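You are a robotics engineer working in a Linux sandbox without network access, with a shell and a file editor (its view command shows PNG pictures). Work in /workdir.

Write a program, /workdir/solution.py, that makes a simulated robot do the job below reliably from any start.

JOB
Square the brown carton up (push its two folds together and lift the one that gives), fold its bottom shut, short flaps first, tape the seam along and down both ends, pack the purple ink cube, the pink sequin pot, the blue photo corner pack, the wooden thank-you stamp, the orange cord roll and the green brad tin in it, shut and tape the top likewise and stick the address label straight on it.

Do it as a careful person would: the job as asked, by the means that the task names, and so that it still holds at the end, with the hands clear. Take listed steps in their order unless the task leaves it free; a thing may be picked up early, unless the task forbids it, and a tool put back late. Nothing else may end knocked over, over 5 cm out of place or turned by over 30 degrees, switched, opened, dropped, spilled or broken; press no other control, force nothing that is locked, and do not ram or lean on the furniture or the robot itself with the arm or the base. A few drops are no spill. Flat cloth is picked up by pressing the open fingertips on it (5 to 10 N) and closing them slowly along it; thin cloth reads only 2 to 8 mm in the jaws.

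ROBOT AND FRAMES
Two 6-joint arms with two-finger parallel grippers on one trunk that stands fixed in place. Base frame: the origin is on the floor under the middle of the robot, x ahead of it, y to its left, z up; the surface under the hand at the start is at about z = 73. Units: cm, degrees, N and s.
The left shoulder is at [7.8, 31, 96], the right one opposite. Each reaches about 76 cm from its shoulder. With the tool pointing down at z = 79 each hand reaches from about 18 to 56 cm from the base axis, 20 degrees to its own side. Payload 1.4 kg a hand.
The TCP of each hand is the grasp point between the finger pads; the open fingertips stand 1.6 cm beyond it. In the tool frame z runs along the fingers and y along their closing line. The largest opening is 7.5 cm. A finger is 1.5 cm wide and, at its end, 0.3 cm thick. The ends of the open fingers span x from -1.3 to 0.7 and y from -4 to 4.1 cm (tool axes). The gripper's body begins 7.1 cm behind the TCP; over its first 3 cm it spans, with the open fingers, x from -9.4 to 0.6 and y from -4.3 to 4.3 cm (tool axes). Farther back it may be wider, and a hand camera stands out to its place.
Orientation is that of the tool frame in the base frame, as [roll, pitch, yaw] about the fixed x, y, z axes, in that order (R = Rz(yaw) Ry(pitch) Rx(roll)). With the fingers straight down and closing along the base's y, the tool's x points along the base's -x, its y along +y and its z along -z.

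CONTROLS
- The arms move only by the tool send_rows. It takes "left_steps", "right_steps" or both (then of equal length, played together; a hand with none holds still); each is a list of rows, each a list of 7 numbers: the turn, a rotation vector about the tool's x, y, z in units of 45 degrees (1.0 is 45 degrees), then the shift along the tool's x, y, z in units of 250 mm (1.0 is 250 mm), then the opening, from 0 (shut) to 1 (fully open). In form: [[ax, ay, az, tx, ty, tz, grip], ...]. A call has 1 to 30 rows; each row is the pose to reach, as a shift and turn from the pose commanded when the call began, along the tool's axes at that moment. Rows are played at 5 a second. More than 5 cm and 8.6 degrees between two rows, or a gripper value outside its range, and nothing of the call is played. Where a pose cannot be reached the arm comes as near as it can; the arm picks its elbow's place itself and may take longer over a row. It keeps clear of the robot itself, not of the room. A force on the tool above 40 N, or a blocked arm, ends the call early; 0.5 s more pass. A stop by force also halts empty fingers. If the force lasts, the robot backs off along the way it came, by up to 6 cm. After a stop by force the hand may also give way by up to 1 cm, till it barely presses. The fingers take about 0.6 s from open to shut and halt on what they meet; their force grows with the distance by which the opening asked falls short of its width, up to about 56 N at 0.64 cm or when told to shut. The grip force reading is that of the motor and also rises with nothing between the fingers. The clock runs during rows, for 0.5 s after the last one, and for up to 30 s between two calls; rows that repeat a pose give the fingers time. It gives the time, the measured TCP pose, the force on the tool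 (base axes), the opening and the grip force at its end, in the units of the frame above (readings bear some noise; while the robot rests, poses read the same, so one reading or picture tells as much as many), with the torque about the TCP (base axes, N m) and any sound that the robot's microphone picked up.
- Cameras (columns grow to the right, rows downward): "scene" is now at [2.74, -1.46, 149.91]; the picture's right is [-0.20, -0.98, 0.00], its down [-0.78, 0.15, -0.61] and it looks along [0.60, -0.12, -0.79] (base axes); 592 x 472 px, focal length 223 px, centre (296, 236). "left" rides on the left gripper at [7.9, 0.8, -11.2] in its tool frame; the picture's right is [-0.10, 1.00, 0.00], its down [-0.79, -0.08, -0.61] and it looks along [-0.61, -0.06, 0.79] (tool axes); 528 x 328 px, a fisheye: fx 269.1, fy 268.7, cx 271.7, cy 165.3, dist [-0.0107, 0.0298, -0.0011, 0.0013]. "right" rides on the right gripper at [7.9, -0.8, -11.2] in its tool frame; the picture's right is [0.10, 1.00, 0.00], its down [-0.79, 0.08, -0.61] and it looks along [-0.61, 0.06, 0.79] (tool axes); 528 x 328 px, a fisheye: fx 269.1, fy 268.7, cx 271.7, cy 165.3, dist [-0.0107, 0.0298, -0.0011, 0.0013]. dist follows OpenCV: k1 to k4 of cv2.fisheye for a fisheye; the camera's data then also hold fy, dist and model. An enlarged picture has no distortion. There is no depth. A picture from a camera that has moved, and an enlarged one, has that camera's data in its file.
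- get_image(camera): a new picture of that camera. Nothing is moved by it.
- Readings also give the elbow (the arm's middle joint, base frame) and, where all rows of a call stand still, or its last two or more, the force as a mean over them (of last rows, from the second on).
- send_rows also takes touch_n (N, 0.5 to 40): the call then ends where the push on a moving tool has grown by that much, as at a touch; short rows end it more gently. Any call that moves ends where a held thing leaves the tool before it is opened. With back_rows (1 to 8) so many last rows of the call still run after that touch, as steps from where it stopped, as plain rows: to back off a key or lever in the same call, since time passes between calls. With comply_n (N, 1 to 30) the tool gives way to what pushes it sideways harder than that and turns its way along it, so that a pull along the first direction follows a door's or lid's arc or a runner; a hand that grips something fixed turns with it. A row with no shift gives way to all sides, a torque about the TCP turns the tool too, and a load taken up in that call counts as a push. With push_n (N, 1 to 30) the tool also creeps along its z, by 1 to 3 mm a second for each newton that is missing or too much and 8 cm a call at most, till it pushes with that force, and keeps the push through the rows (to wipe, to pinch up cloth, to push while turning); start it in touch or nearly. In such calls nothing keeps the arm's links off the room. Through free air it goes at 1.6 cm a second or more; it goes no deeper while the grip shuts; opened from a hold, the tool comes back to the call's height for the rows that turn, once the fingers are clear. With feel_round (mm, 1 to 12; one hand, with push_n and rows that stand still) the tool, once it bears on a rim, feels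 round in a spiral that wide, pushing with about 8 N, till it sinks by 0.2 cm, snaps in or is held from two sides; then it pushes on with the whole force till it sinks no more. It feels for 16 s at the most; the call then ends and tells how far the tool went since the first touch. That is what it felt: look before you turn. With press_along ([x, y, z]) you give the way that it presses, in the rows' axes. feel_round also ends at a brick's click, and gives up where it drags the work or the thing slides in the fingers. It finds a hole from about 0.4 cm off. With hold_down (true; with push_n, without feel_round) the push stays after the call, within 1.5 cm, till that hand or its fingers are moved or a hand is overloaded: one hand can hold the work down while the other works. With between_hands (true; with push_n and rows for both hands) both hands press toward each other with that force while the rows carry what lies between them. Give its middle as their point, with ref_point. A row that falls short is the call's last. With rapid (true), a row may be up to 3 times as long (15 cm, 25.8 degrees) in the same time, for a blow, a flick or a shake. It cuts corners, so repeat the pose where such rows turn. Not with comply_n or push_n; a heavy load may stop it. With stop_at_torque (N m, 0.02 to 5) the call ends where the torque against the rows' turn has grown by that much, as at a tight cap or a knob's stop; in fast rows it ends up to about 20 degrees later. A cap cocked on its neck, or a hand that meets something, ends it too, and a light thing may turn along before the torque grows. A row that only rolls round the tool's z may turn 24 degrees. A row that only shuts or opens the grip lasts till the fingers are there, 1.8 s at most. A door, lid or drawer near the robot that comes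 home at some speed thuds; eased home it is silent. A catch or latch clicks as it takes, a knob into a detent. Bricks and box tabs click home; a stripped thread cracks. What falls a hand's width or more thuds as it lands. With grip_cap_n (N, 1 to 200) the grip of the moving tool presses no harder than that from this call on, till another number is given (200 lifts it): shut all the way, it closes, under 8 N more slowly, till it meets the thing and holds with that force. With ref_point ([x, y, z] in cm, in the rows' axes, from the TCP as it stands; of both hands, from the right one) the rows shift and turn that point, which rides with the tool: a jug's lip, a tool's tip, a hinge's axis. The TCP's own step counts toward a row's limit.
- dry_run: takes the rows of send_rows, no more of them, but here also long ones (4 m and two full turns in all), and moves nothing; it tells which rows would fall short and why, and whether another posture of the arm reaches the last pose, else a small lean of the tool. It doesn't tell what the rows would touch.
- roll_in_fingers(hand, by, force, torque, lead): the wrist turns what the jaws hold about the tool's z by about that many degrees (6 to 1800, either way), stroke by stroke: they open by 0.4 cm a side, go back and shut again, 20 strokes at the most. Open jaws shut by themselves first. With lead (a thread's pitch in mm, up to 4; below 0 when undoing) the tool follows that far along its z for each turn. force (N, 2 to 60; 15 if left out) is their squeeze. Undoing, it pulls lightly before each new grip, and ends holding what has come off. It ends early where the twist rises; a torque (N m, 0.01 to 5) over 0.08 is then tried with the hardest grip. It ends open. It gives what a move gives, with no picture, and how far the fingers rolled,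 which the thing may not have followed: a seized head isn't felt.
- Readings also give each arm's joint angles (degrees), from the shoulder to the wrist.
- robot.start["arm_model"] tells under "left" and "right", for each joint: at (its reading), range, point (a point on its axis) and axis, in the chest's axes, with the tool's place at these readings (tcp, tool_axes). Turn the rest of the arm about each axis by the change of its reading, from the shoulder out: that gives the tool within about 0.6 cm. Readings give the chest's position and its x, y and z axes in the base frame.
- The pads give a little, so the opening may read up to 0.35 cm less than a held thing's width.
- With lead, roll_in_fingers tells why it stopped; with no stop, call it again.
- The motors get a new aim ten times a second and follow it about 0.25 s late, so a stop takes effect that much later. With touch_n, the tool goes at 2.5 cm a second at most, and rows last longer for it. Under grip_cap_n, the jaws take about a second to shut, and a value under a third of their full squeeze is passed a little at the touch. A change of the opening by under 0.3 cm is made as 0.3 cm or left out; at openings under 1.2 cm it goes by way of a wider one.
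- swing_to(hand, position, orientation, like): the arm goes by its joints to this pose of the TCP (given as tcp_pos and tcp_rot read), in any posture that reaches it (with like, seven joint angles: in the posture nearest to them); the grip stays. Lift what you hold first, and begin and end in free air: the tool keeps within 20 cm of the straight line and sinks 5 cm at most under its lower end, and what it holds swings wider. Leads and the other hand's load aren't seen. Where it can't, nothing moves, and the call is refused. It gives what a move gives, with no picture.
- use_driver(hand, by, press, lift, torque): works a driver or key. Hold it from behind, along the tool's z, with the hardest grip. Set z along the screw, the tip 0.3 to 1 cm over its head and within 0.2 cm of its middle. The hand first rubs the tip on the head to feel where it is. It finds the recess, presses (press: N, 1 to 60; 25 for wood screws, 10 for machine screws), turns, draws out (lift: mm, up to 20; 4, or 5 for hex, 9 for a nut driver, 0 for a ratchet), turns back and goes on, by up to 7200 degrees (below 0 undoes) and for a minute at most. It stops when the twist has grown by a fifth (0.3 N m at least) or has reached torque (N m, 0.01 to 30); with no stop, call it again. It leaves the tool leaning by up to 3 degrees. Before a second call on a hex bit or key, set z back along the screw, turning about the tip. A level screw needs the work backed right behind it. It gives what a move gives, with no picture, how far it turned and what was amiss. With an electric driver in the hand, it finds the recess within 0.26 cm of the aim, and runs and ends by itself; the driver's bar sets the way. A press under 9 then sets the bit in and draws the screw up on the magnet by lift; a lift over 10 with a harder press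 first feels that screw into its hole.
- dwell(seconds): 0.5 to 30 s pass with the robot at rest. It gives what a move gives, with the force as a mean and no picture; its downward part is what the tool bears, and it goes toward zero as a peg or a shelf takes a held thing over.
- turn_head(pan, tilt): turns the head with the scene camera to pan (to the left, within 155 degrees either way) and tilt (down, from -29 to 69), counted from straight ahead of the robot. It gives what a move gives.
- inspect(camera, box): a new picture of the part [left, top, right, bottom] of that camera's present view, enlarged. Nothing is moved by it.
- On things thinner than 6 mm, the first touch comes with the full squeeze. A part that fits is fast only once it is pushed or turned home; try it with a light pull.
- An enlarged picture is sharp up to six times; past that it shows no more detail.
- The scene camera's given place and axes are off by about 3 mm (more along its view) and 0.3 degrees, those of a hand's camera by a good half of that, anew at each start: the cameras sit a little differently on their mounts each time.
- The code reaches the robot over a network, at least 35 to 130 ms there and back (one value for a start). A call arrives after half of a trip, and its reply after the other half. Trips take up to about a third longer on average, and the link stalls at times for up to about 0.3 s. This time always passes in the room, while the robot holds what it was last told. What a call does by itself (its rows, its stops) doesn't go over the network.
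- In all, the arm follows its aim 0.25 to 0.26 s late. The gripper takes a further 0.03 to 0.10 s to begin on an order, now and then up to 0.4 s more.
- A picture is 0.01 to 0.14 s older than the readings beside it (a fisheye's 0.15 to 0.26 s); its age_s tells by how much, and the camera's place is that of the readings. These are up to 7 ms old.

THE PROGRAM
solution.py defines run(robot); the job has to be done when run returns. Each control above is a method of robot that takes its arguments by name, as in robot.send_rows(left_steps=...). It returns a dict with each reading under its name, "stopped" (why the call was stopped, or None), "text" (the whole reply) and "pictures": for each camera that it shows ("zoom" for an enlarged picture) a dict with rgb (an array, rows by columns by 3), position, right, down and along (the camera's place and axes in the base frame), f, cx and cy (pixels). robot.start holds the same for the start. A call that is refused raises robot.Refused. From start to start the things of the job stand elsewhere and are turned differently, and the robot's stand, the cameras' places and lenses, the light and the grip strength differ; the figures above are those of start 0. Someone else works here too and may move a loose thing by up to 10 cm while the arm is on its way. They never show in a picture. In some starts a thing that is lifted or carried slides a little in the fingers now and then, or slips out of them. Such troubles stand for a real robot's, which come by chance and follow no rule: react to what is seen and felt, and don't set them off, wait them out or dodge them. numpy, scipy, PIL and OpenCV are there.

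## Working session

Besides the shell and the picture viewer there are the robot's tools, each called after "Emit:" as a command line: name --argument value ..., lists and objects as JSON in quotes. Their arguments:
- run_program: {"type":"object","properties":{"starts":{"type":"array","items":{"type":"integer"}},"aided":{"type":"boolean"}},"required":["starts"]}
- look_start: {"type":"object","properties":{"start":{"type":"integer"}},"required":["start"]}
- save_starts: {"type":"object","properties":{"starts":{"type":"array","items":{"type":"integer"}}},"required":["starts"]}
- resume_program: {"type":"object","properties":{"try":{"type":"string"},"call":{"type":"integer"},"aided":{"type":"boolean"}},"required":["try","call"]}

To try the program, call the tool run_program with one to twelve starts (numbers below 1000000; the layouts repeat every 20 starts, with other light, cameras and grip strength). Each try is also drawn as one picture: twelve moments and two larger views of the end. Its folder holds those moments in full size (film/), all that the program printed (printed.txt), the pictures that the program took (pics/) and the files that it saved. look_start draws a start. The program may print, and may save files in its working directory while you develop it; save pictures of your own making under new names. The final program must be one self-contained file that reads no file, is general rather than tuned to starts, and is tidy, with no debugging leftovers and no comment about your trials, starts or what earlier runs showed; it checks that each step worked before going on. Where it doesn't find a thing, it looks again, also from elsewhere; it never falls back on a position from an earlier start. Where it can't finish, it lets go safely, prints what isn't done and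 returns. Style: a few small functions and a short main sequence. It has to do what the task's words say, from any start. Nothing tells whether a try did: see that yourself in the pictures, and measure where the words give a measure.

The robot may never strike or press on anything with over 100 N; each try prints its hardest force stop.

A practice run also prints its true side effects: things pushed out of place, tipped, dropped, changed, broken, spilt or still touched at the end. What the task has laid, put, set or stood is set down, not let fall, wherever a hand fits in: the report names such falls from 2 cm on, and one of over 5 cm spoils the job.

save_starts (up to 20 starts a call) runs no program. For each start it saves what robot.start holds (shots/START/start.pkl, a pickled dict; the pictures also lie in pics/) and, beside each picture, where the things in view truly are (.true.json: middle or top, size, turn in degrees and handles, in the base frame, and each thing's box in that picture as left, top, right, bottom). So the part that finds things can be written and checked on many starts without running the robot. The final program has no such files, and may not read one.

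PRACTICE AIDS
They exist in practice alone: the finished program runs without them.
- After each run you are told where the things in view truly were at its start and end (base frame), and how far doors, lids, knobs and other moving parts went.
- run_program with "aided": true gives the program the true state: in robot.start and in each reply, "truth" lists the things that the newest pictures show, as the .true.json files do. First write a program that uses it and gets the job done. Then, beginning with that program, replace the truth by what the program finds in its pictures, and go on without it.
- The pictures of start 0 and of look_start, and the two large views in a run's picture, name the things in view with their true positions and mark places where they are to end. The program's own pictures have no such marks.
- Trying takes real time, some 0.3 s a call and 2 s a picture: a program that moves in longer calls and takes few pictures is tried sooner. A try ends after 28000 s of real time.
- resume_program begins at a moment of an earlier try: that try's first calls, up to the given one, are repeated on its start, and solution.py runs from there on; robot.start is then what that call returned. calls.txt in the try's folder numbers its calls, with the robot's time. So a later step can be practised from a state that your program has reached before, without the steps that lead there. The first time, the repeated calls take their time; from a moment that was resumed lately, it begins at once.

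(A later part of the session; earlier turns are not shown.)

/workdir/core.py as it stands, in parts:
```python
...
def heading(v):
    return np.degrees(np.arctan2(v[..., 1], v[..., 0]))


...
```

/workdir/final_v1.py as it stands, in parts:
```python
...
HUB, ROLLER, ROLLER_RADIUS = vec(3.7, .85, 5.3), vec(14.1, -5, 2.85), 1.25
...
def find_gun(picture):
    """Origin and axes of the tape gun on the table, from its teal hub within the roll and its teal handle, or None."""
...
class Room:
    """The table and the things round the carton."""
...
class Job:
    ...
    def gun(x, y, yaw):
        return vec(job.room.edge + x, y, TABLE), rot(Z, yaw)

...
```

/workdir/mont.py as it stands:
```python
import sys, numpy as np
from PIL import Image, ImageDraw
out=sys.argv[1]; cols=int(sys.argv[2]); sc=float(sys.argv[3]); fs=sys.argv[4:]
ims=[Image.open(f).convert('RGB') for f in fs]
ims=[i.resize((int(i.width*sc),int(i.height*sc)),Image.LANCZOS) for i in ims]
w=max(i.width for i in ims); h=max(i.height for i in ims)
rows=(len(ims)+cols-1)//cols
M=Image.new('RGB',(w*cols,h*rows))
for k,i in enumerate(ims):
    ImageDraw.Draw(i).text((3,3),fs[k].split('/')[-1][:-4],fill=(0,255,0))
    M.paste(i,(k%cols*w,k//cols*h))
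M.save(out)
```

View /tmp/m.png

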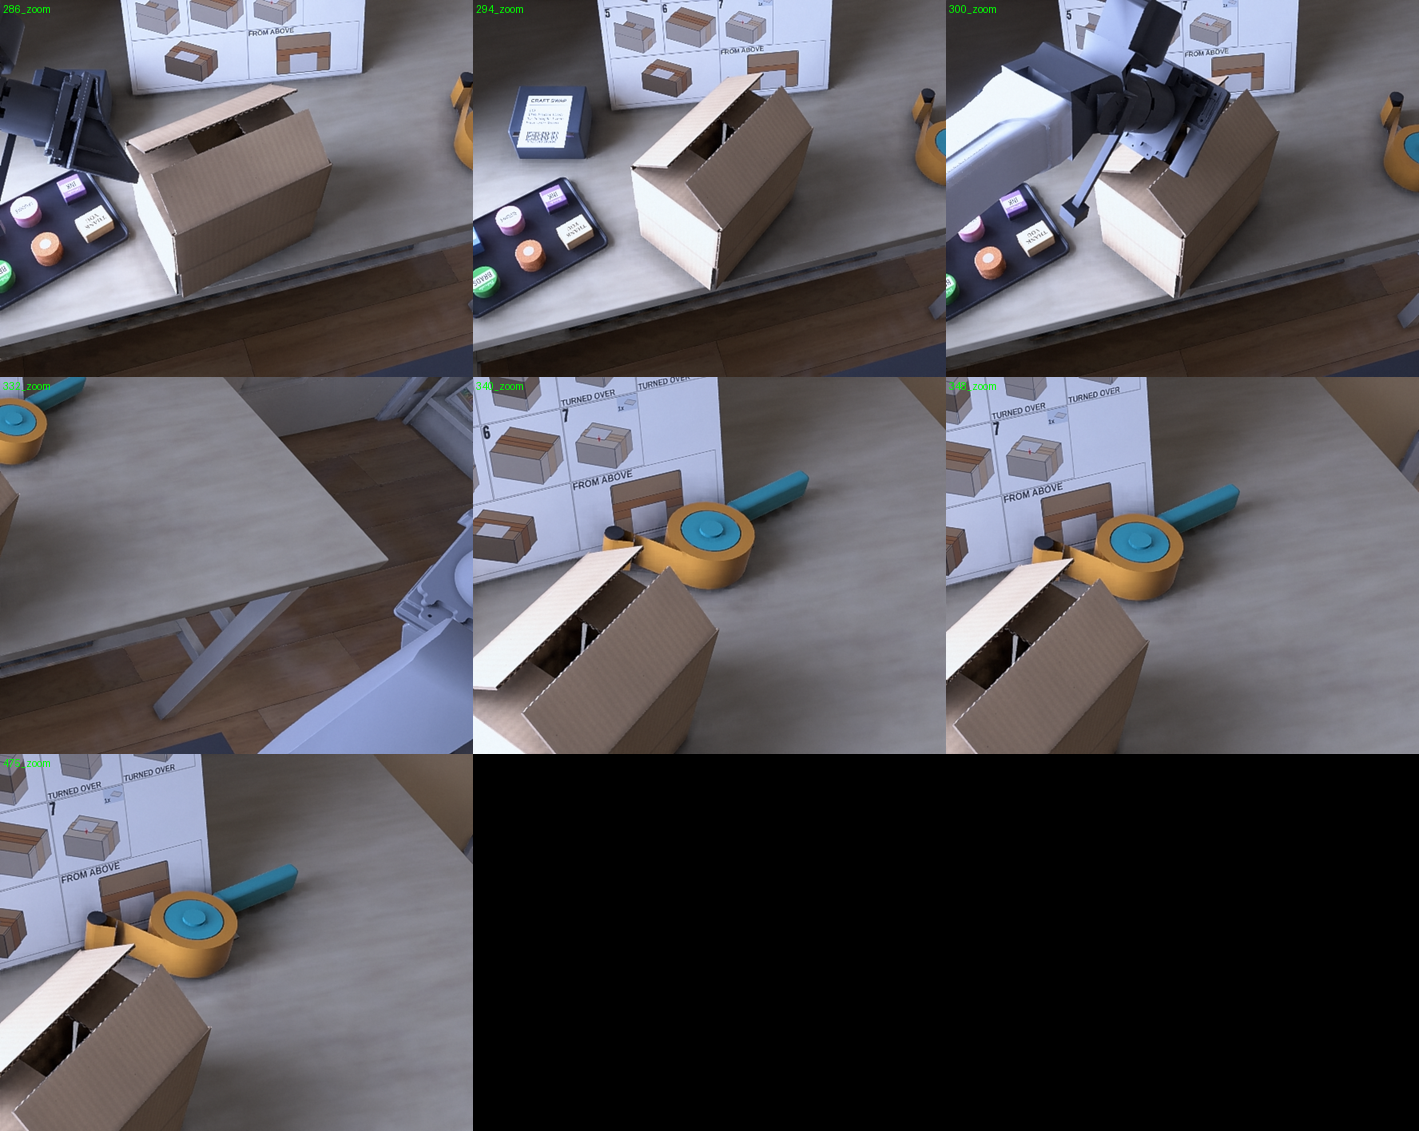

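```bash
cd /workdir && python3 - <<'E'
from PIL import Image
import glob
ims=[]
for s in (117,119,102,103,104,107,109,111,113,114,116):
    fs=sorted(glob.glob(f'runs/116_start{s}/pics/*_zoom.png'))
    im=Image.open(f'runs/116_start{s}/film.png').crop((70,600,570,1000))
    ims.append(im)
W=Image.new('RGB',(2000,1200))
for i,im in enumerate(ims): W.paste(im,((i%4)*500,(i//4)*400))
W.save('/tmp/ends.png')
E
ls runs/116_start117/film; ls runs/116_start117/pics | tail -12; cat r1.py; cat mk.sh; grep -n "def locate_gun" -A32 box.py; grep -n "def easiest" -A32 core.py; grep -n "def hardship" -A40 core.py
```

```text
00_0s.png
01_34s.png
02_91s.png
03_150s.png
04_228s.png
05_334s.png
06_539s.png
07_746s.png
08_927s.png
09_1086s.png
10_1367s.png
11_1522s.png
733_zoom.json
733_zoom.png
743_zoom.json
743_zoom.png
761_zoom.json
761_zoom.png
762_zoom.json
762_zoom.png
763_zoom.json
763_zoom.png
778_zoom.json
778_zoom.png
from tdev import *
import traceback
def run(robot):
    job=resumed(robot,'112',305)
    try:
        move_gun(job, job.gun_stand); note('done',thing('tape gun'))
    except Exception as e:
        note(traceback.format_exc()); print('CRASH',repr(e))
#!/bin/bash
cat core.py aid.py cam.py see.py box.py job.py tape.py items.py label.py cal.py main.py dj.py tdev.py "$@" | grep -v '^from \(base\|dev\|col\|core\|aid\|cam\|see\|job\|box\|tape\|items\|label\|cal\|main\|tdev\|dj\) import' > /workdir/solution.py; cd /workdir; python3 -c "import solution"
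153:    def locate_gun(self):
154-        views = (self.room.gun[0] + 3 * Z, (24, 22, 3)), (vec(48, -25, TABLE), (32, 55, 0))
155-        for find, view in itertools.product((find_gun, find_fallen_gun), views):
156-            gun = find(self.eye.look(corners(*view)))
157-            if gun:
158-                self.room.gun = gun
159-                return gun
160-        raise Failed("the tape gun is not in view")
161-
162-    def blocks(self):
163-        return self.room.blocks() + self.carton.blocks()
164-
165-    def travel(self, hand, goal, grip):
166-        self.arms.travel(hand, goal, grip, self.blocks())
167-
168-    def park(self, *hands):
169-        for hand in hands or HANDS:
170-            goal = forward(hand, PARK[hand])[:2]
171-            if np.linalg.norm(self.arms.aim[hand][0] - goal[0]) > 1:
172-                self.travel(hand, goal, self.arms.grip[hand])
173-
174-    def beside_tray(self, x, y, yaw, stance):
175-        """The carton at this place, or as much farther right as keeps it off the tray."""
176-        tray = self.room.tray
177-        while True:
178-            carton = Carton(x, y, yaw, stance)
179-            room, = carton.blocks()
180-            if min(clearance(corners(*a[:3]), 0, [b]) for a, b in ((room, tray), (tray, room))) > 2.3:
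181-                return carton
182-            y -= .5
183-
184-    def lying_place(self):
185-        """Where the carton can lean to the left, and the left hand gets at its near end."""
175:def easiest(hand, options, poses, grip, blocks, cost=lambda *option: 0, extra=(), room=1.5):
176-    """Of all combinations of options, the one whose poses(...) keep best within reach and clear of the blocks."""
177-    options = list(itertools.product(*options))
178-    scores = hardship(hand, [poses(*option) for option in options], grip, blocks, extra, room)
179-    best = int(np.argmin(scores + [cost(*option) for option in options]))
180-    note("easiest", hand, options[best], "margin", LAST["margin"][best % len(LAST["gap"])].round(), "gap", LAST["gap"][best % len(LAST["gap"])].round(1), "score", float(scores[best]), float(cost(*options[best])))
181-    return options[best]
182-
183-
184-def free_way(hand, start, goal, grip, blocks, extra, seed):
185-    """Joint angles from start to goal, by way of the posture that keeps the way short and clear."""
186-    extra = list(extra) + [(-.3, s * grip * 3.75, .6, 1.2) for s in (1, -1)]
187-    random = np.random.default_rng(seed)
188-    vias = start + (goal - start) * random.uniform(.1, .9, (240, 1))
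189-    vias += random.normal(size=(240, 6)) * (25, 30, 30, 25, 15, 15) * np.linspace(0, 1.3, 240)[:, None]
190-    vias = np.clip(vias, LIMITS[:, 0] + (0, 30, 25, 3, 10, 3), LIMITS[:, 1] - (0, 0, 20, 3, 10, 3))[:, None]
191-    t = np.linspace(0, 1, 13)[1:, None]
192-    ways = np.concatenate([start + (vias - start) * t, vias + (goal - vias) * t], 1)
193-    middles, radii = balls(hand, ways, grip, extra)
194-    length = np.linalg.norm(np.diff(middles[..., [0, -9], :], axis=1), axis=-1).sum((1, 2))
195-    lack = np.maximum(0, 4 - clearance(middles, radii, blocks))
196-    cramped = np.maximum(0, 24 - np.linalg.norm(middles[..., -8, :2] - (6, 30 * SIDE[hand]), axis=-1)).max(1)
197-    cramped += np.maximum(0, 3 - inverse(hand, *forward(hand, ways)[:2])[1]).max(1)
198-    best = int(np.argmin(length / 2 + (lack ** 2).sum(1) * 3 + lack.max(1) * 30 + cramped * 10))
199-    if lack[best].max() > 3: note("TIGHT way", hand, 4 - lack[best].max(), lack[best].argmax())
200-    return ways[best]
201-
202-
203-# ---------------------------------------------------------------- moving
204-
205-class Arms:
206-    """The robot, with the pose and the grip that each hand was last told."""
207-
166:def hardship(hand, paths, grip, blocks, extra=(), room=1.5):
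167-    """For each list of poses, how near it comes to the joints' limits or to the blocks: 0 if not at all."""
168-    q, margin = inverse(hand, *(np.array([[pose[i] for pose in path] for path in paths]) for i in (0, 1)))
169-    margin, gap = margin.min(-1), clearance(*balls(hand, q, grip, extra), blocks).min(-1)
170-    LAST["margin"], LAST["gap"] = margin, gap
171-    return (np.maximum(0, 15 - margin) * 2 + np.maximum(0, 4 - margin) * 50
172-            + np.maximum(0, room - gap) * 30 + np.maximum(0, .4 - gap) * 200)
173-
174-
175-def easiest(hand, options, poses, grip, blocks, cost=lambda *option: 0, extra=(), room=1.5):
176-    """Of all combinations of options, the one whose poses(...) keep best within reach and clear of the blocks."""
177-    options = list(itertools.product(*options))
178-    scores = hardship(hand, [poses(*option) for option in options], grip, blocks, extra, room)
179-    best = int(np.argmin(scores + [cost(*option) for option in options]))
180-    note("easiest", hand, options[best], "margin", LAST["margin"][best % len(LAST["gap"])].round(), "gap", LAST["gap"][best % len(LAST["gap"])].round(1), "score", float(scores[best]), float(cost(*options[best])))
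181-    return options[best]
182-
183-
184-def free_way(hand, start, goal, grip, blocks, extra, seed):
185-    """Joint angles from start to goal, by way of the posture that keeps the way short and clear."""
186-    extra = list(extra) + [(-.3, s * grip * 3.75, .6, 1.2) for s in (1, -1)]
187-    random = np.random.default_rng(seed)
188-    vias = start + (goal - start) * random.uniform(.1, .9, (240, 1))
189-    vias += random.normal(size=(240, 6)) * (25, 30, 30, 25, 15, 15) * np.linspace(0, 1.3, 240)[:, None]
190-    vias = np.clip(vias, LIMITS[:, 0] + (0, 30, 25, 3, 10, 3), LIMITS[:, 1] - (0, 0, 20, 3, 10, 3))[:, None]
191-    t = np.linspace(0, 1, 13)[1:, None]
192-    ways = np.concatenate([start + (vias - start) * t, vias + (goal - vias) * t], 1)
193-    middles, radii = balls(hand, ways, grip, extra)
194-    length = np.linalg.norm(np.diff(middles[..., [0, -9], :], axis=1), axis=-1).sum((1, 2))
195-    lack = np.maximum(0, 4 - clearance(middles, radii, blocks))
196-    cramped = np.maximum(0, 24 - np.linalg.norm(middles[..., -8, :2] - (6, 30 * SIDE[hand]), axis=-1)).max(1)
197-    cramped += np.maximum(0, 3 - inverse(hand, *forward(hand, ways)[:2])[1]).max(1)
198-    best = int(np.argmin(length / 2 + (lack ** 2).sum(1) * 3 + lack.max(1) * 30 + cramped * 10))
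199-    if lack[best].max() > 3: note("TIGHT way", hand, 4 - lack[best].max(), lack[best].argmax())
200-    return ways[best]
201-
202-
203-# ---------------------------------------------------------------- moving
204-
205-class Arms:
206-    """The robot, with the pose and the grip that each hand was last told."""
```

View /tmp/ends.png

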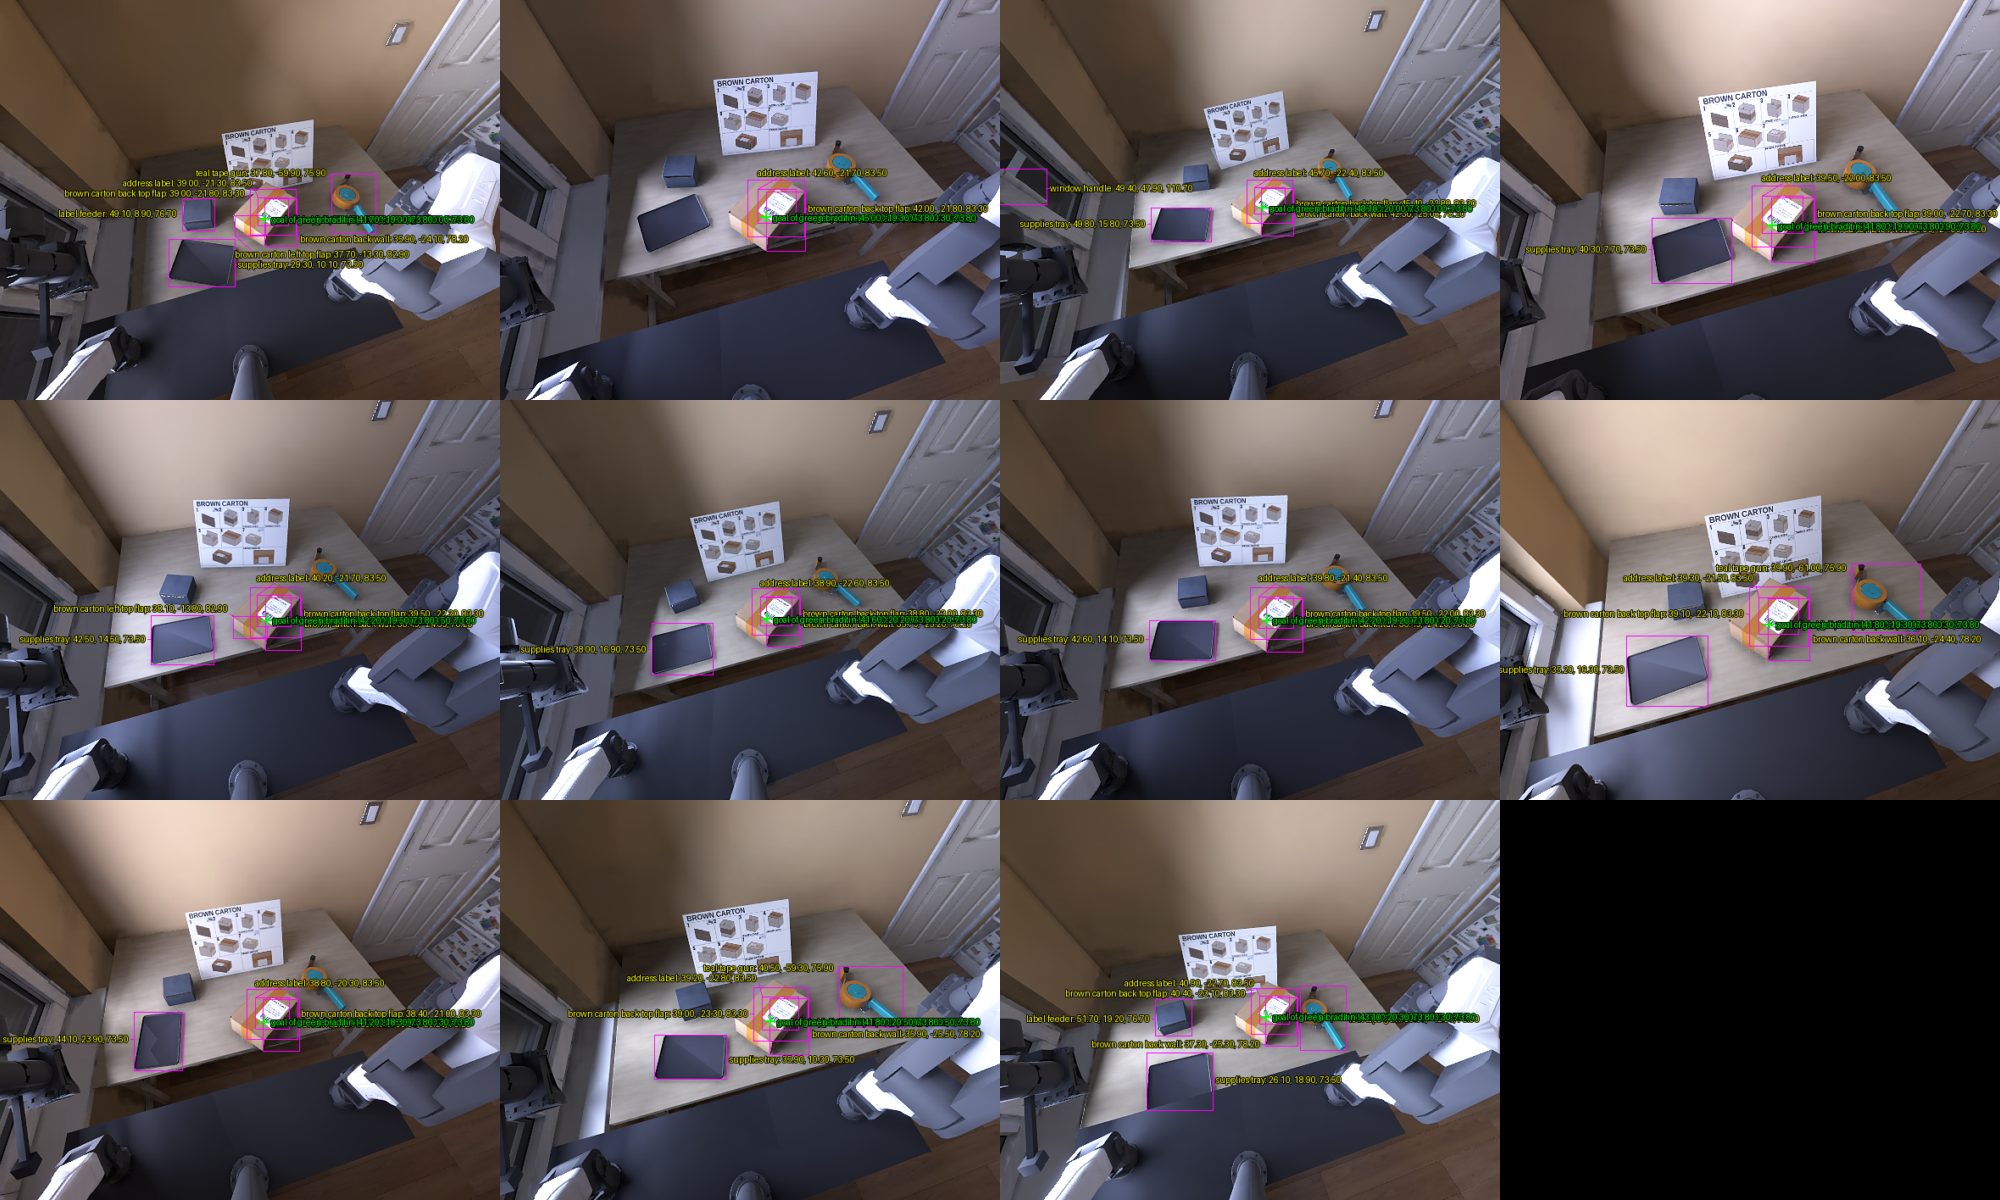

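```bash
cd /workdir && L=""; for s in 117 119 102 103 104 107 109 111 113 114 116; do L="$L $(ls runs/116_start$s/pics/*_zoom.png | tail -3 | head -1)"; done; python3 mont.py /tmp/m.png 4 0.8 $L; cat tdev.py | head -60; sed -n 1,152p box.py
```

```text
from dj import *
def brief():
    T=TRUTH.get('_now',{}); t=T.get('brown carton',{})
    return f"C{t.get('centre')} {t.get('yaw')} {t.get('tilt')} "+' '.join(f"{k.split()[2][0]}{t['now']:.0f}" for k,t in T.items() if 'flap' in k and k.split()[2] in('front','back') and t['now']>5)
def thing(word):
    return ' '.join(f"{t.get('centre')} yaw {t.get('yaw')} tilt {t.get('tilt')} z {t.get('foot_top_z')}" for k,t in TRUTH.get('_now',{}).items() if word in k)
def flaps_now():
    T=TRUTH.get('_now',{}); t=T.get('brown carton',{})
    return f"C{t.get('centre')} {t.get('yaw')} {t.get('tilt')} w{wall_angle():.0f} "+' '.join(f"{k.split()[2][0]}{k.split()[3][0]}{t['now']:.1f}" for k,t in T.items() if 'flap' in k)
from see import *


# ---------------------------------------------------------------- the carton

LONG, WIDE, HIGH, FLAP, CARD = 22.0, 15.0, 10.1, 7.5, .35
FLAT, LYING, BOTTOM_UP, LYING_TAPED, UPRIGHT = range(5)
OPEN, HALF_SHUT, AJAR, SHUT = (0, 0, 0, 0), (0, 0, 90, 90), (50, 50, 90, 90), (90, 90, 90, 90)


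class Carton:
    """The carton on the table: x runs away from the robot, y along its long walls, z up from the table."""

    def __init__(self, x, y, yaw, stance, flaps=OPEN, skew=0.0):
        self.foot, self.yaw, self.axes = vec(x, y, TABLE), yaw, rot(Z, yaw)
        self.stance, self.flaps, self.skew, self.progress = stance, flaps, skew, (stance, sum(flaps))
        self.rim = HIGH + FLAP * (stance == BOTTOM_UP)
        self.top = self.rim + .3

    def folded(self, flaps):
        return Carton(*self.foot[:2], self.yaw, self.stance, flaps)

    def toward(self, other, share):
        return Carton(*(self.foot + (other.foot - self.foot) * share)[:2], self.yaw + (other.yaw - self.yaw) * share, self.stance)

    def off(self, other):
        """How far it is from the other place: the distance, plus 0.4 cm for each degree."""
        return np.linalg.norm(self.foot - other.foot) + .4 * abs(self.yaw - other.yaw)

    def at(self, x, y, z):
        return self.foot + self.axes @ vec(x, y, z)

    def box(self, low, high):
        low, high = vec(*low), vec(*high)
        return block(self.at(*(low + high) / 2), (high - low) / 2, self.axes)

    def blocks(self):
        """The room that the carton takes."""
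        if self.stance == FLAT:
            return [self.box((-12.6, -26, 0), (12.6, 11, 1.2 + WIDE * sin(self.skew)))]
        if self.stance in (LYING, LYING_TAPED):
            return [self.box((-12.6, -11.4, 0), (12.6 if self.stance == LYING else 5.4, 11.4, 15.7))]
        return [self.box((-7.9, -11.4, 0), (7.9, 11.4, self.top + FLAP * cos(min(self.flaps))))]


def panels(stance, shapes):
    """Corners of the four walls and their flaps, hinge first, for rows of (x, y, yaw, skew, four flap angles)."""
    outward, reach = vec(-X, X, Y, -Y), vec(WIDE, WIDE, LONG, LONG)[:, None] / 2 + CARD
    along = np.cross(Z, outward) * (reach[::-1] - .2)
    low = FLAP if stance in (LYING, BOTTOM_UP) else .2
    rim = np.broadcast_to(outward * reach + (low + HIGH) * Z, (len(shapes), 4, 3))
    flaps = FLAP * (cos(shapes[:, 4:, None]) * Z - sin(shapes[:, 4:, None]) * outward)
    quads = np.concatenate([np.stack([rim - along, rim + along, rim + along + way, rim - along + way], 2)
                            for way in (-(low + HIGH) * Z, flaps)], 1)
    quads[..., 1] += quads[..., 0] * sin(shapes[:, 3, None, None])
    if stance in (LYING, LYING_TAPED):
        quads = (quads - (low + HIGH / 2) * Z) @ rot(Y, 90) + (WIDE / 2 + CARD) * Z
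    if stance == FLAT:
        sheets = vec(((-12.6, -11, .9), (-12.6, 10.9, .9), (12.6, 10.9, .9), (12.6, -4, .9)),
                     ((12.6, -4, .9), (12.6, -25.9, .9), (-12.6, -25.9, .9), (-12.6, -11, .9)))
        quads = sheets + np.multiply.outer(WIDE * sin(np.abs(shapes[:, 3])), np.outer((0, 0, 0, 1, 1, 1, 1, 0), Z).reshape(2, 4, 3))
    return quads @ rot(Z, -shapes[:, 2])[:, None] + (shapes[:, :3] * (1, 1, 0) + TABLE * Z)[:, None, None]


def in_sight(eye, points, quads):
    """Which points are hidden from the eye by none of the quadrangles."""
    sides = np.stack(np.broadcast_arrays((quads[:, 1] - quads[:, 0]), quads[:, 3] - quads[:, 0], unit(points - eye)[:, None]), -1)
    u, v, depth = np.moveaxis((np.linalg.pinv(sides) @ (points[:, None] - quads[:, 0])[..., None])[..., 0], -1, 0)
    return ~((np.abs(u - .5) < .51) & (np.abs(v - .5) < .51) & (depth > .7)).any(1)


def find_carton(picture, guess, reach, table):
    """The carton near the guess, and how well its edges fit those in the picture that border on something warmer than the table."""
    light, warmth, _ = shades(picture)
    brown = np.maximum(np.clip((warmth - table - .03) / .08, 0, 1), np.clip((light - 5.1) * 2, 0, .6))
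    eye, shape = picture["position"], vec(*guess.foot[:2], guess.yaw, 0, *guess.flaps)
    edges = [(panel, side, (side + 1) % 4, t) for panel in range(8) for side in range(4)
             if side or panel > 3 and guess.flaps[panel - 4]
             for t in np.linspace(.12, .88, 4 if side % 2 else 9 - panel % 4 // 2 * 3)]
    if guess.stance == FLAT:
        edges = [(panel, side, side + 1, t) for panel in (0, 1) for side in range(3) for t in np.linspace(.06, .94, 6 + side % 2 * 6)]

    def outline(shapes, chosen):
        quads, (panel, first, last) = panels(guess.stance, shapes), chosen[:, :3].T.astype(int)
        ways = quads[:, panel, last] - quads[:, panel, first]
        return quads[:, panel, first] + ways * chosen[:, 3:], ways

    flat = guess.stance == FLAT
    for band, spread, count in ((1.6, (reach, reach, 3 * reach, 12 * flat, 0, 0, 0, 0), 1300 + (2 + 2 * flat) * int(reach) ** 3),
                                (.9, (1, 1, 4, 8, 20, 20, 20, 20), 1000)):
        chosen = np.array(edges)
        if not flat:
            chosen = chosen[in_sight(eye, outline(shape[None], chosen)[0][0], panels(guess.stance, shape[None])[0])]

        def score(shapes, coarseness):
            points, ways = outline(shapes, chosen)
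            across = unit(np.cross(ways, points - eye)) * band * coarseness
            pixels = project(picture, np.stack([points - across, points + across]))
            steps = [np.diff(sample(image, pixels), axis=0)[0] / size for image, size in ((light, .5), (warmth, .13))]
            fits = np.tanh(np.hypot(*steps)) * (.2 + .8 * sample(brown, pixels).max(0))
            return fits.mean(1) - np.abs(shapes[:, 3:] - (0, *guess.flaps)).sum(1) * 3e-4

        shape, fit = search(score, shape, spread, count, 16)
    return Carton(*shape[:3], guess.stance, guess.flaps, abs(shape[3])), fit


# ---------------------------------------------------------------- what all steps share

class Job:
    """The arms, the head camera and what is known of the table."""

    def __init__(self, robot):
        self.arms, self.tries = Arms(robot), 0

    def look_round(self):
        for hand in HANDS:
            self.arms.travel(hand, forward(hand, PARK[hand])[:2], 1, [block((50, 0, TABLE - 10), (100, 100, 20))])
        for pan, tilt in ((-15, 55), (-25, 50), (-5, 60)):
            self.eye = Eye(self.arms, pan, tilt)
            try:
                self.room = Room(self.eye.look(corners(vec(48, -15, TABLE), (32, 55, 0))))
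                self.gun_home = self.gun_stand = self.room.gun
                return self.locate(Carton(self.room.edge + 18, -17, 0, FLAT), reach=18)
            except Failed as failure:
                print("Looking again:", failure)
        raise Failed("the things of the job are not all in view")

    def look_at_carton(self, guesses, reach):
        return self.eye.look(np.concatenate([corners(middle, half + (reach / 2 + 2, reach / 2 + 2, 1), axes)
                                             for guess in guesses for middle, half, axes, _ in guess.blocks()]))

    def locate(self, *guesses, reach=12):
        """Find the carton as the one of these guesses that fits a new picture best."""
        found = []
        for reach, enough in ((reach, .66), (22, .52)):
            picture = self.look_at_carton(guesses, reach)
            found += [find_carton(picture, guess, each, self.room.warmth) for guess in guesses for each in (2, reach)]
            carton, fit = max(found, key=lambda each: each[1])
            seen(carton, picture, guesses, [f for _, f in found])
            if fit > enough:
                self.carton = carton
                return
        raise Failed("the carton is not in view")

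    def confirm(self):
        """See that the carton has stayed where it was while the hands came."""
        picture = self.look_at_carton([self.carton], 12)
        (_, here), (carton, there) = (find_carton(picture, self.carton, reach, self.room.warmth) for reach in (.5, 12))
        seen(carton, picture, [self.carton], [there]); note("confirm", here * 100, there * 100)
        if there > max(.52, here + .05) and carton.off(self.carton) > 3.5:
            raise Failed("the carton has been moved")
```

View /tmp/m.png

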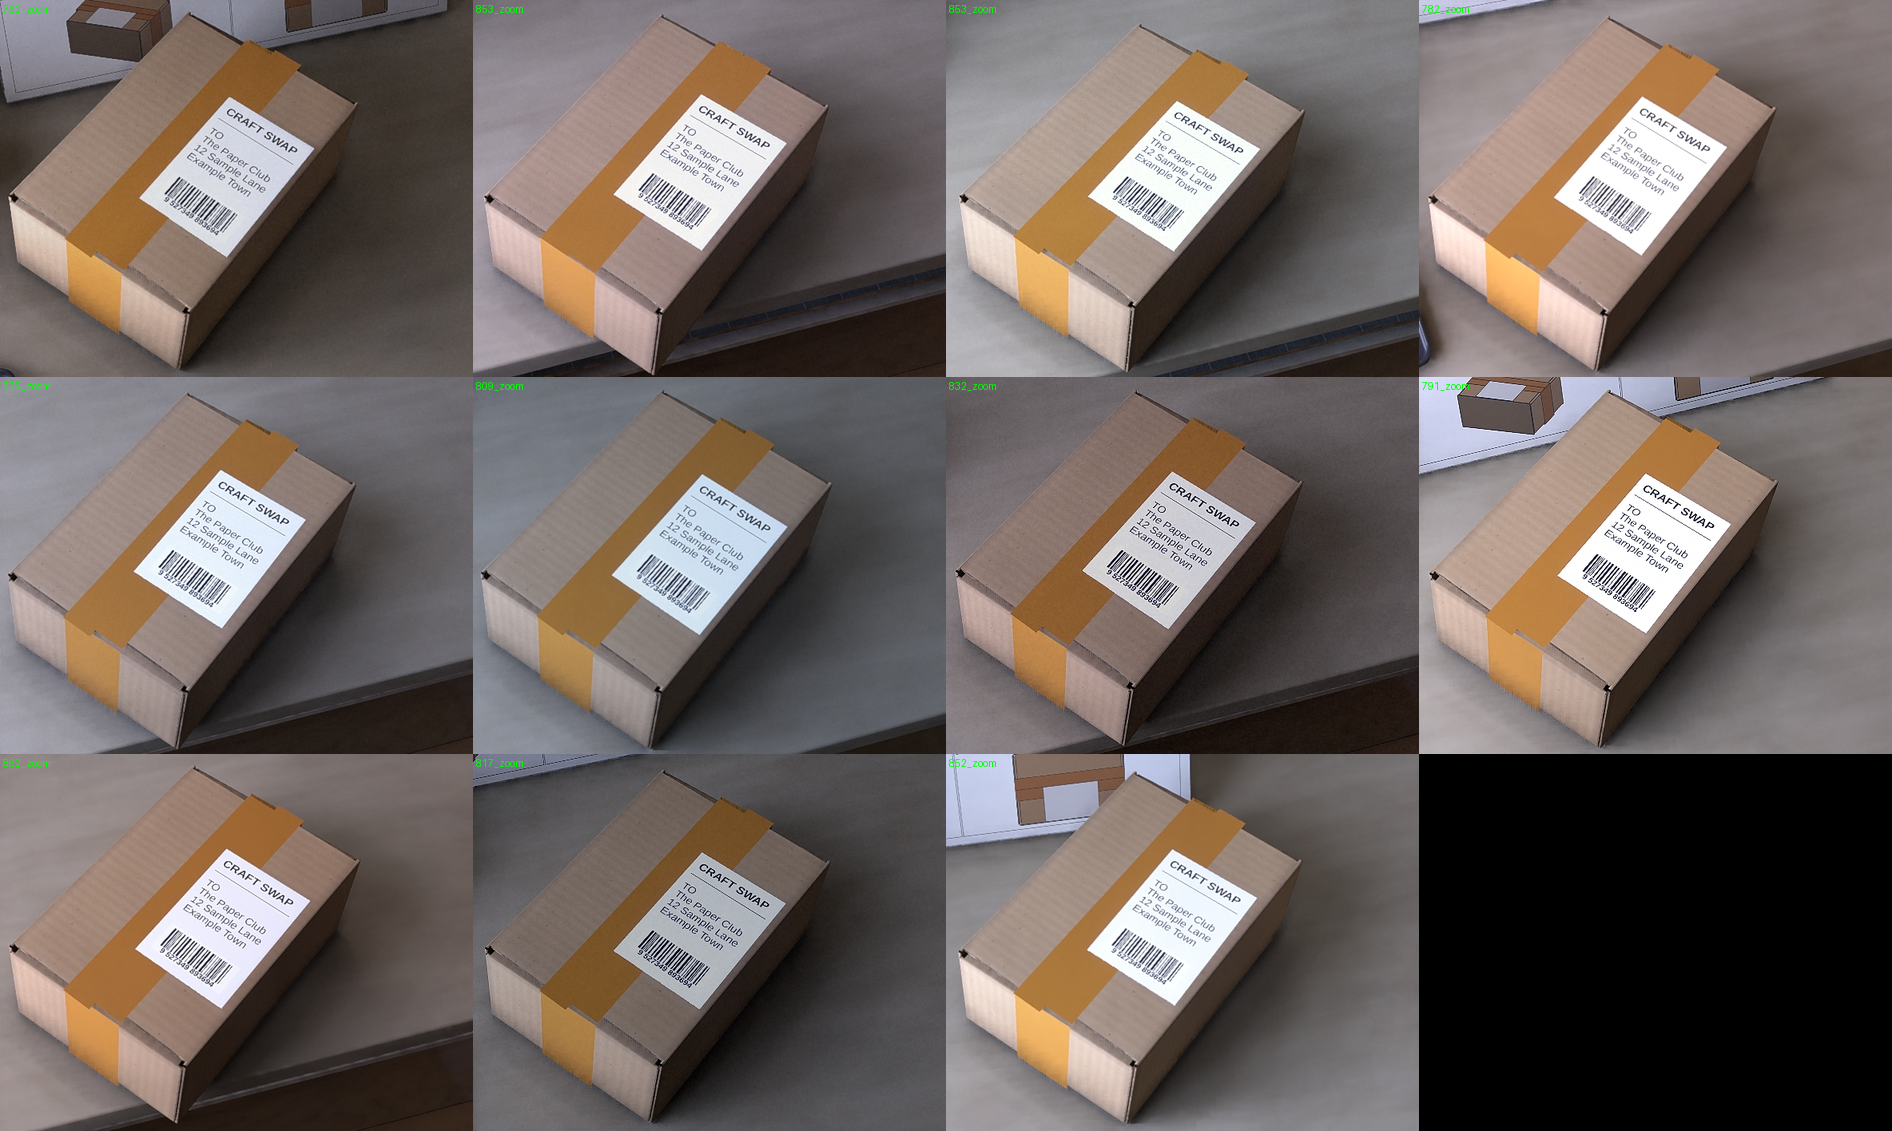

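```bash
cd /workdir && cat dj.py | head -80; ls runs/116_start100/pics/*.png | head -12; ls runs/116_start100; sed -n '/^class Room/,/^def /p' see.py; sed -n '/^def find_gun/,/^def /p' see.py; grep -n "HUB\b" see.py | head -3; sed -n '/^def braced/,/^def /p' core.py
```

```text
from main import *
def true_carton(stance):
    T=TRUTH['_now']; t=T['brown carton']; yaw=wrap(t['yaw']+90,180); C=rot(Z,yaw)
    o=np.array(t['centre'])+(C@rot(Y,90*max(0,stance-1))@[0,0,7.65] if stance else 0)
    return Carton(o[0],o[1],yaw,stance)
def keep(name,*a): pickle.dump((*a,TRUTH.get('_now')),open(f'{name}{CALLS[0]}.pkl','wb'))
def seen(c,picture,guesses,fits):
    T=TRUTH.get('_now',{}); e=''; guess=guesses[int(np.argmax(fits))//2%len(guesses)]
    if 'brown carton' in T: t=true_carton(c.stance); e=vec(*(c.foot-t.foot)[:2],c.yaw-t.yaw); state()
    note('carton',c.progress,c.foot[:2],c.yaw,'skew',float(c.skew),'fit',(np.array(fits)*100).round(),'moved',vec(*(c.foot-guess.foot)[:2],c.yaw-guess.yaw),'err',e)
    pickle.dump(dict(pic=picture,truth=T,stance=c.stance,flaps=tuple(guess.flaps),guess=(*guess.foot[:2],guess.yaw)),open(f'look{CALLS[0]}.pkl','wb'))
def true_roller(r):
    T=TRUTH.get('_now',{})
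    if 'teal tape gun' not in T or 'brown carton' not in T: return ''
    o,R=true_gun(T['teal tape gun'],r.arms.pose('right')[1]@WORKING_GRIP.T); c=true_carton(r.job.carton.stance)
    return (o+R@ROLLER-c.at(0,0,c.top))@c.axes
def seen_gun(r,picture,origin,axes):
    c=r.job.carton; note('roller seen',(origin+axes@ROLLER-c.at(0,0,c.top))@c.axes,'true',true_roller(r))
    pickle.dump(dict(pic=picture,pose=r.arms.pose('right'),truth=TRUTH.get('_now')),open(f'gun{CALLS[0]}.pkl','wb'))
def watch(job): LAST['job']=job
def resumed(robot,run,call):
    """a Job as it was at that call of that run"""
    d=glob.glob(f'/workdir/runs/{run}_start{start_no()}')[0]; A=pickle.load(open(d+'/aims.pkl','rb'))
    aim,grip,blob,trim=A[call]; TRIM.update(trim); job=Job(robot); watch(job); CALLS[0]=call; AIMS.update({k:v for k,v in A.items() if k<=call})
    TRUTH['_now']={t['name']:t for t in robot.start.get('truth') or []}
    c,room,job.arms.load,rest=pickle.loads(blob); job.__dict__.update(rest); job.arms.aim,job.arms.grip=dict(aim),dict(grip)
    job.room=Room.__new__(Room); job.room.__dict__=room; job.carton=Carton(*c)
    job.eye=Eye.__new__(Eye); job.eye.arms=job.arms; job.eye.whole=pickle.load(open(d+'/whole.pkl','rb')); pickle.dump(job.eye.whole,open('whole.pkl','wb'))
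    return job
runs/116_start100/pics/000_left.png
runs/116_start100/pics/000_right.png
runs/116_start100/pics/000_scene.png
runs/116_start100/pics/006_scene.png
runs/116_start100/pics/007_zoom.png
runs/116_start100/pics/008_zoom.png
runs/116_start100/pics/009_zoom.png
runs/116_start100/pics/010_zoom.png
runs/116_start100/pics/011_zoom.png
runs/116_start100/pics/012_zoom.png
runs/116_start100/pics/017_left.png
runs/116_start100/pics/021_left.png
calls.txt
film
film.png
pics
printed.txt
solution.py
class Room:
    """The table and the things round the carton."""

    def __init__(self, picture):
        light, warmth, _ = shades(picture)
        grid = np.stack(np.meshgrid(np.arange(15, 60, .25), np.arange(-70, 30), [TABLE], indexing="ij"), -1)[:, :, 0]
        profile = np.median(sample(light, project(picture, grid)), 1)
        self.edge = 16.3 + np.argmax(profile[4:] - profile[:-4]) / 4
        self.warmth = np.percentile(sample(warmth, project(picture, grid[grid[:, 0, 0] > self.edge])), 40)
        self.gun = find_gun(picture)
        if not self.gun:
            raise Failed("the tape gun is not in view")
        self.label = find_label(picture, vec(self.edge + 28, 12, 0), (14, 18, 35))
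        (x, y, yaw), _ = find_rectangle(picture, -light / .6, TABLE + .8, (7.9, 11.6), vec(self.edge + 13, 16, 0), (12, 18, 90), first=24000)
        self.tray = block((x, y, TABLE), (7.9, 11.6, 1), rot(Z, yaw))
        coolness = np.maximum(self.warmth + .03 - warmth, 0) / .12
        (x, y, yaw), _ = find_rectangle(picture, coolness, TABLE, (2, 21), vec(self.edge + 42, -18, 0), (12, 22, 30), (0, 0, 0, 1, 3), 1.2)
        leaning = rot(Z, yaw) @ rot(Y, 30)
        self.card = block(vec(x, y, TABLE) + leaning @ vec(-.1, 0, 13.8), (2, 22, 16), leaning)
        self.packed, self.gun_there = False, True

    def things(self):
        """The card, the label on its feeder and the tape gun, unless it is in the hand."""
        (label, along), (origin, axes) = self.label, self.gun
        things = [self.card, block(label + along @ vec(2.6, 0, -3.8), (5.9, 6, 3.8), along), block(label, (5.7, 3.8, .1), along)]
        if self.gun_there:
            things += [block(origin + axes @ vec(3.7, .85, 2.7), (5, 2.1, 2.8), axes @ rot(Z, a)) for a in (0, 45, 90, 135)]
            things += [block(origin + axes @ vec(-8.9, -1.7, 2.9), (6.5, 1.2, 1.7), axes),
                       block(origin + axes @ vec(12, -2.5, 2.8), (4.5, 1.5, 2.8), axes @ rot(Z, -55))]
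        return things

    def blocks(self):
        """What the arms have to keep clear of, but for the carton: the table first."""
        tray, _, across, _ = self.tray
        return [block((self.edge + 50, 0, TABLE - 10), (51, 100, 10)), *BODY, block((80, 66, 100), (50, 20, 50)),
                self.tray, block(tray, (6.1, 10, 1 if self.packed else 3.4), across), *self.things()]
def find_gun(picture):
    """Origin and axes of the tape gun on the table, from its teal hub within the roll and its teal handle, or None."""
    teal, orange = gun_colours(picture)
    handle = np.array(list(itertools.product(range(-15, -3), (-2.8, -1.7, -.6), (1.4, 2.9, 4.4)))) - HUB
    turns = rot(Z, np.arange(-180, 180, .5))
    for part in blobs(teal, 100):
        centre, width, _ = cv2.minAreaRect(np.float32(at_height(picture, part, TABLE + 5.4)[:, :2]))
        hub = vec(*centre, TABLE + HUB[2])
        if 5 < min(width) <= max(width) < 9 and sample(orange * 1., project(picture, hub + 4.6 * ring())).mean() > .45:
            fits = ndimage.gaussian_filter1d(sample(teal * 1., project(picture, hub + handle @ turns.transpose(0, 2, 1))).mean(1), 4)
            if fits.max() > .2:
                return hub - turns[fits.argmax()] @ HUB, turns[fits.argmax()]
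    return None


def find_fallen_gun(picture):
6:HUB, ROLLER, ROLLER_RADIUS = vec(3.7, .85, 5.3), vec(14.1, -5, 2.85), 1.25
74:    handle = np.array(list(itertools.product(range(-15, -3), (-2.8, -1.7, -.6), (1.4, 2.9, 4.4)))) - HUB
78:        hub = vec(*centre, TABLE + HUB[2])
def braced(hand, p, axes, *loads):
    """The pose to command so that the soft arm stays at (p, axes) while it exerts (force, tool point) loads."""
    q = inverse(hand, p, axes)[0]
    places, frames, _ = forward(hand, q + np.degrees(1e-4) * np.eye(6))
    torque = sum((places + frames @ at - p - axes @ at) @ force for force, at in loads) * 100
    return forward(hand, np.clip(q + np.degrees(torque / STIFFNESS), LIMITS[:, 0] + .5, LIMITS[:, 1] - .5))[:2]


def balls(hand, q, grip, extra=()):
```

```bash
cd /workdir && cat > /tmp/a.py <<'E'
import sys,json; sys.path.insert(0,'/workdir')
from final_v1 import *
from PIL import Image
def load(p):
    d=json.load(open(p+'.json')); d={k:(np.array(v) if isinstance(v,list) else v) for k,v in d.items()}; d['rgb']=np.array(Image.open(p+'.png').convert('RGB')); return d
D='/workdir/runs/116_start100/pics/'
print(json.load(open(D+'007_zoom.json')))
for n in ('007','008'):
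    try:
        room=Room(load(D+n+'_zoom')); print(n,room.edge,room.card,room.gun[0],heading(room.gun[1]@X)); break
    except Exception as e: print(n,repr(e))
for n in (332,340,348,355,363,400,475):
    g=find_gun(load(D+f'{n}_zoom')); print(n, g and (g[0].round(1),heading(g[1]@X).round(),(g[0]+g[1]@HUB).round(1)))
E
python3 /tmp/a.py; sed -n '/^class Eye/,/^def /p' cam.py; sed -n '/^class Arms/,$p' core.py
```

```text
{'position': [2.36, -1.85, 149.56], 'right': [-0.2567, -0.9665, 0.0], 'down': [-0.7925, 0.2105, -0.5724], 'along': [0.5533, -0.147, -0.8199], 'f': 405.2, 'cx': 277.6, 'cy': 160.5, 'age_s': 0.127}
007 36.8 (array([ 82.38422707, -21.12483024,  85.00115057]), array([ 2., 22., 16.]), array([[ 0.85968536,  0.12078126,  0.49633957],
       [-0.10459964,  0.99267915, -0.06039063],
       [-0.5       ,  0.        ,  0.8660254 ]]), 0.0) [ 55.98375054 -63.44227895  73.        ] 3.5
332 (array([ 74.8, -42.4,  73. ]), np.float64(-128.0), array([ 73.2, -45.8,  78.3]))
340 (array([ 75.7, -48.3,  73. ]), np.float64(108.0), array([ 73.7, -45.1,  78.3]))
348 (array([ 75.8, -48.3,  73. ]), np.float64(107.0), array([ 73.9, -45.1,  78.3]))
355 (array([ 76. , -48.3,  73. ]), np.float64(106.0), array([ 74.1, -45. ,  78.3]))
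363 (array([ 76.1, -48.4,  73. ]), np.float64(105.0), array([ 74.3, -45. ,  78.3]))
400 (array([ 76.6, -48.2,  73. ]), np.float64(105.0), array([ 74.8, -44.9,  78.3]))
475 (array([ 77.3, -48. ,  73. ]), np.float64(106.0), array([ 75.5, -44.6,  78.3]))
class Eye:
    """The head camera, aimed at the table."""

    def __init__(self, arms, pan, tilt):
        self.arms = arms
        arms.call("turn_head", pan=pan, tilt=tilt)
        self.whole = arms.call("get_image", camera="scene")["pictures"]["scene"]

    def look(self, points):
        """An enlarged picture that holds these points."""
        size = vec(*self.whole["rgb"].shape[1::-1])
        pixels = project(self.whole, points)
        low, high = pixels.min(0), pixels.max(0)
        half = size * np.clip(((high - low) / size).max(), 1 / 6, 1) / 2
        middle = np.clip((low + high) / 2, half, size - half)
        box = np.concatenate([middle - half, middle + half]).round().astype(int).tolist()
        return self.arms.call("inspect", camera="scene", box=box)["pictures"]["zoom"]
class Arms:
    """The robot, with the pose and the grip that each hand was last told."""

    def __init__(self, robot):
        self.robot, self.reading = robot, robot.start
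        self.aim = {hand: self.pose(hand) for hand in HANDS}
        self.grip = {hand: min(1.0, self.opening(hand) / 7.5) for hand in HANDS}
        self.load = dict.fromkeys(HANDS, ())

    def call(self, name, **arguments):
        try:
            reply = getattr(self.robot, name)(**arguments)
        except self.robot.Refused as refusal:
            raise Failed(f"the robot refused a call: {refusal}")
        if "left_tcp_pos" in reply:
            self.reading = reply
        return reply

    def read_pose(self, hand):
        axes = Rotation.from_euler("xyz", self.reading[hand + "_tcp_rot"], degrees=True).as_matrix()
        return np.array(self.reading[hand + "_tcp_pos"], float), axes

    def pose(self, hand):
        return retrimmed(hand, self.read_pose(hand), AS_READ, TRIM[hand])

    def point(self, hand, at):
        p, axes = self.pose(hand)
        return p + axes @ at

    def force(self, hand):
        return np.array(self.reading[hand + "_contact_force"], float)

    def opening(self, hand):
        return self.reading[hand + "_opening"]

    def holds(self, hand):
        return self.grip[hand] == 0 and self.opening(hand) > 1.7

    def heard(self, sound):
        return sum(line.count(sound) for line in self.reading["text"].splitlines() if line.startswith("heard"))

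    def play(self, paths, step=3.0, turn=7.0, **options):
        """Take the hands together through their lists of poses (position, axes[, grip]); False if stopped."""
        count = max(len(path) for path in paths.values())
        rows = {hand: [(*self.aim[hand], self.grip[hand])] for hand in paths}
        for i in range(count):
            legs = {hand: (rows[hand][-1], path[min(i, len(path) - 1)]) for hand, path in paths.items()}
            parts = max(max(np.linalg.norm(b[0] - a[0]) / step, turn_between(a[1], b[1]) / turn) for a, b in legs.values())
            parts = max(1, int(np.ceil(parts)))
            for hand, (a, b) in legs.items():
                swing = Rotation.from_matrix(a[1].T @ b[1]).as_rotvec()
                for t in np.arange(1, parts + 1) / parts:
                    axes = a[1] @ Rotation.from_rotvec(swing * t).as_matrix()
                    rows[hand].append((a[0] + (b[0] - a[0]) * t, axes, b[2] if len(b) > 2 else a[2]))
        check_rows(rows)
        for first in range(1, len(next(iter(rows.values()))), 30):
            steps = {}
            for hand in paths:
                chunk = rows[hand][first - 1:first + 30]
                (p0, axes0, _), *told = [(*retrimmed(hand, row, TRIM[hand], AS_READ), row[2]) for row in chunk]
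                steps[hand + "_steps"] = [
                    [*(Rotation.from_matrix(axes0.T @ axes).as_rotvec(degrees=True) / 45).tolist(),
                     *(axes0.T @ (p - p0) / 25).tolist(), float(grip)] for p, axes, grip in told]
                self.aim[hand], self.grip[hand] = chunk[-1][:2], chunk[-1][2]
            reply = self.call("send_rows", **steps, **options)
            if reply["stopped"] or "out of reach" in reply["text"]:
                note("STOPPED", reply["stopped"] or re.findall(".*out of reach.*", reply["text"]))
                before, self.aim = self.aim, {hand: self.pose(hand) for hand in HANDS}
                for hand in set(HANDS) - set(paths):
                    if np.linalg.norm(before[hand][0] - self.aim[hand][0]) > 1:
                        self.play({hand: [before[hand]]}, 1)
                return False
        return True

    def shift(self, step=3.0, **given):
        shifts = {hand: given.pop(hand) for hand in HANDS if hand in given}
        return self.play({hand: [(self.aim[hand][0] + by, self.aim[hand][1])] for hand, by in shifts.items()}, step, **given)

    def jaws(self, **grips):
        return self.play({hand: [(*self.aim[hand], grip)] * 3 for hand, grip in grips.items()})

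    def travel(self, hand, goal, grip, blocks):
        """Bring a hand through free air, round the blocks and the other arm, to its goal pose."""
        other, = set(HANDS) - {hand}
        if inverse(hand, *goal)[1] < -4:
            raise Failed(f"the {hand} hand does not reach there")
        blocks = blocks + arm_blocks(other, [self.pose(other)], self.load[other])
        for seed in range(3):
            ends = inverse(hand, *self.aim[hand])[0], inverse(hand, *goal)[0]
            way = free_way(hand, *ends, max(grip, self.grip[hand]), blocks, self.load[hand], seed)
            if self.play({hand: [(*pose, grip) for pose in zip(*forward(hand, way)[:2])]}, 4.3, 7.4):
                return
        raise Failed("an arm does not get through")

    def settle(self, goals, tolerance=.12):
        """Correct the commands for sag and friction until the hands read as at their goals (position, axes)."""
        for _ in range(3):
            errors = {hand: goal[0] - self.pose(hand)[0] for hand, goal in goals.items()}
            errors = {hand: error for hand, error in errors.items() if np.linalg.norm(error) > tolerance}
            if errors:
                self.shift(**{hand: np.clip(error * .8, -1, 1) for hand, error in errors.items()})

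    def track(self, goals, at, offsets):
        """Move to the goals plus the offsets, and add to these what the tools' points `at` still fall short."""
        moved = self.play({hand: [(p + offsets[hand], axes)] for hand, (p, axes) in goals.items()}, 1.5)
        for hand, (p, axes) in goals.items():
            offsets[hand] = offsets[hand] + np.clip(.8 * (p + axes @ at[hand] - self.point(hand, at[hand])), -.8, .8)
        return moved

    def touch_down(self, hand, at, reach=3.0):
        """Lower the hand until the tool's point `at` no longer follows; the height that it then reads."""
        start, free = self.point(hand, at)[2], self.force(hand)[2]
        for depth in np.arange(.3, reach, .3):
            before = self.point(hand, at)[2]
            self.shift(**{hand: -.3 * Z})
            height, push = self.point(hand, at)[2], self.force(hand)[2] - free
            note("touch", hand[0], round(depth, 1), round(before - height, 2), round(height, 2), self.force(hand))
            if push > 7 or push > 2.5 and before - height < .1 and height > start - depth + .2:
                return height
        raise Failed("a hand did not find the surface under it")
```

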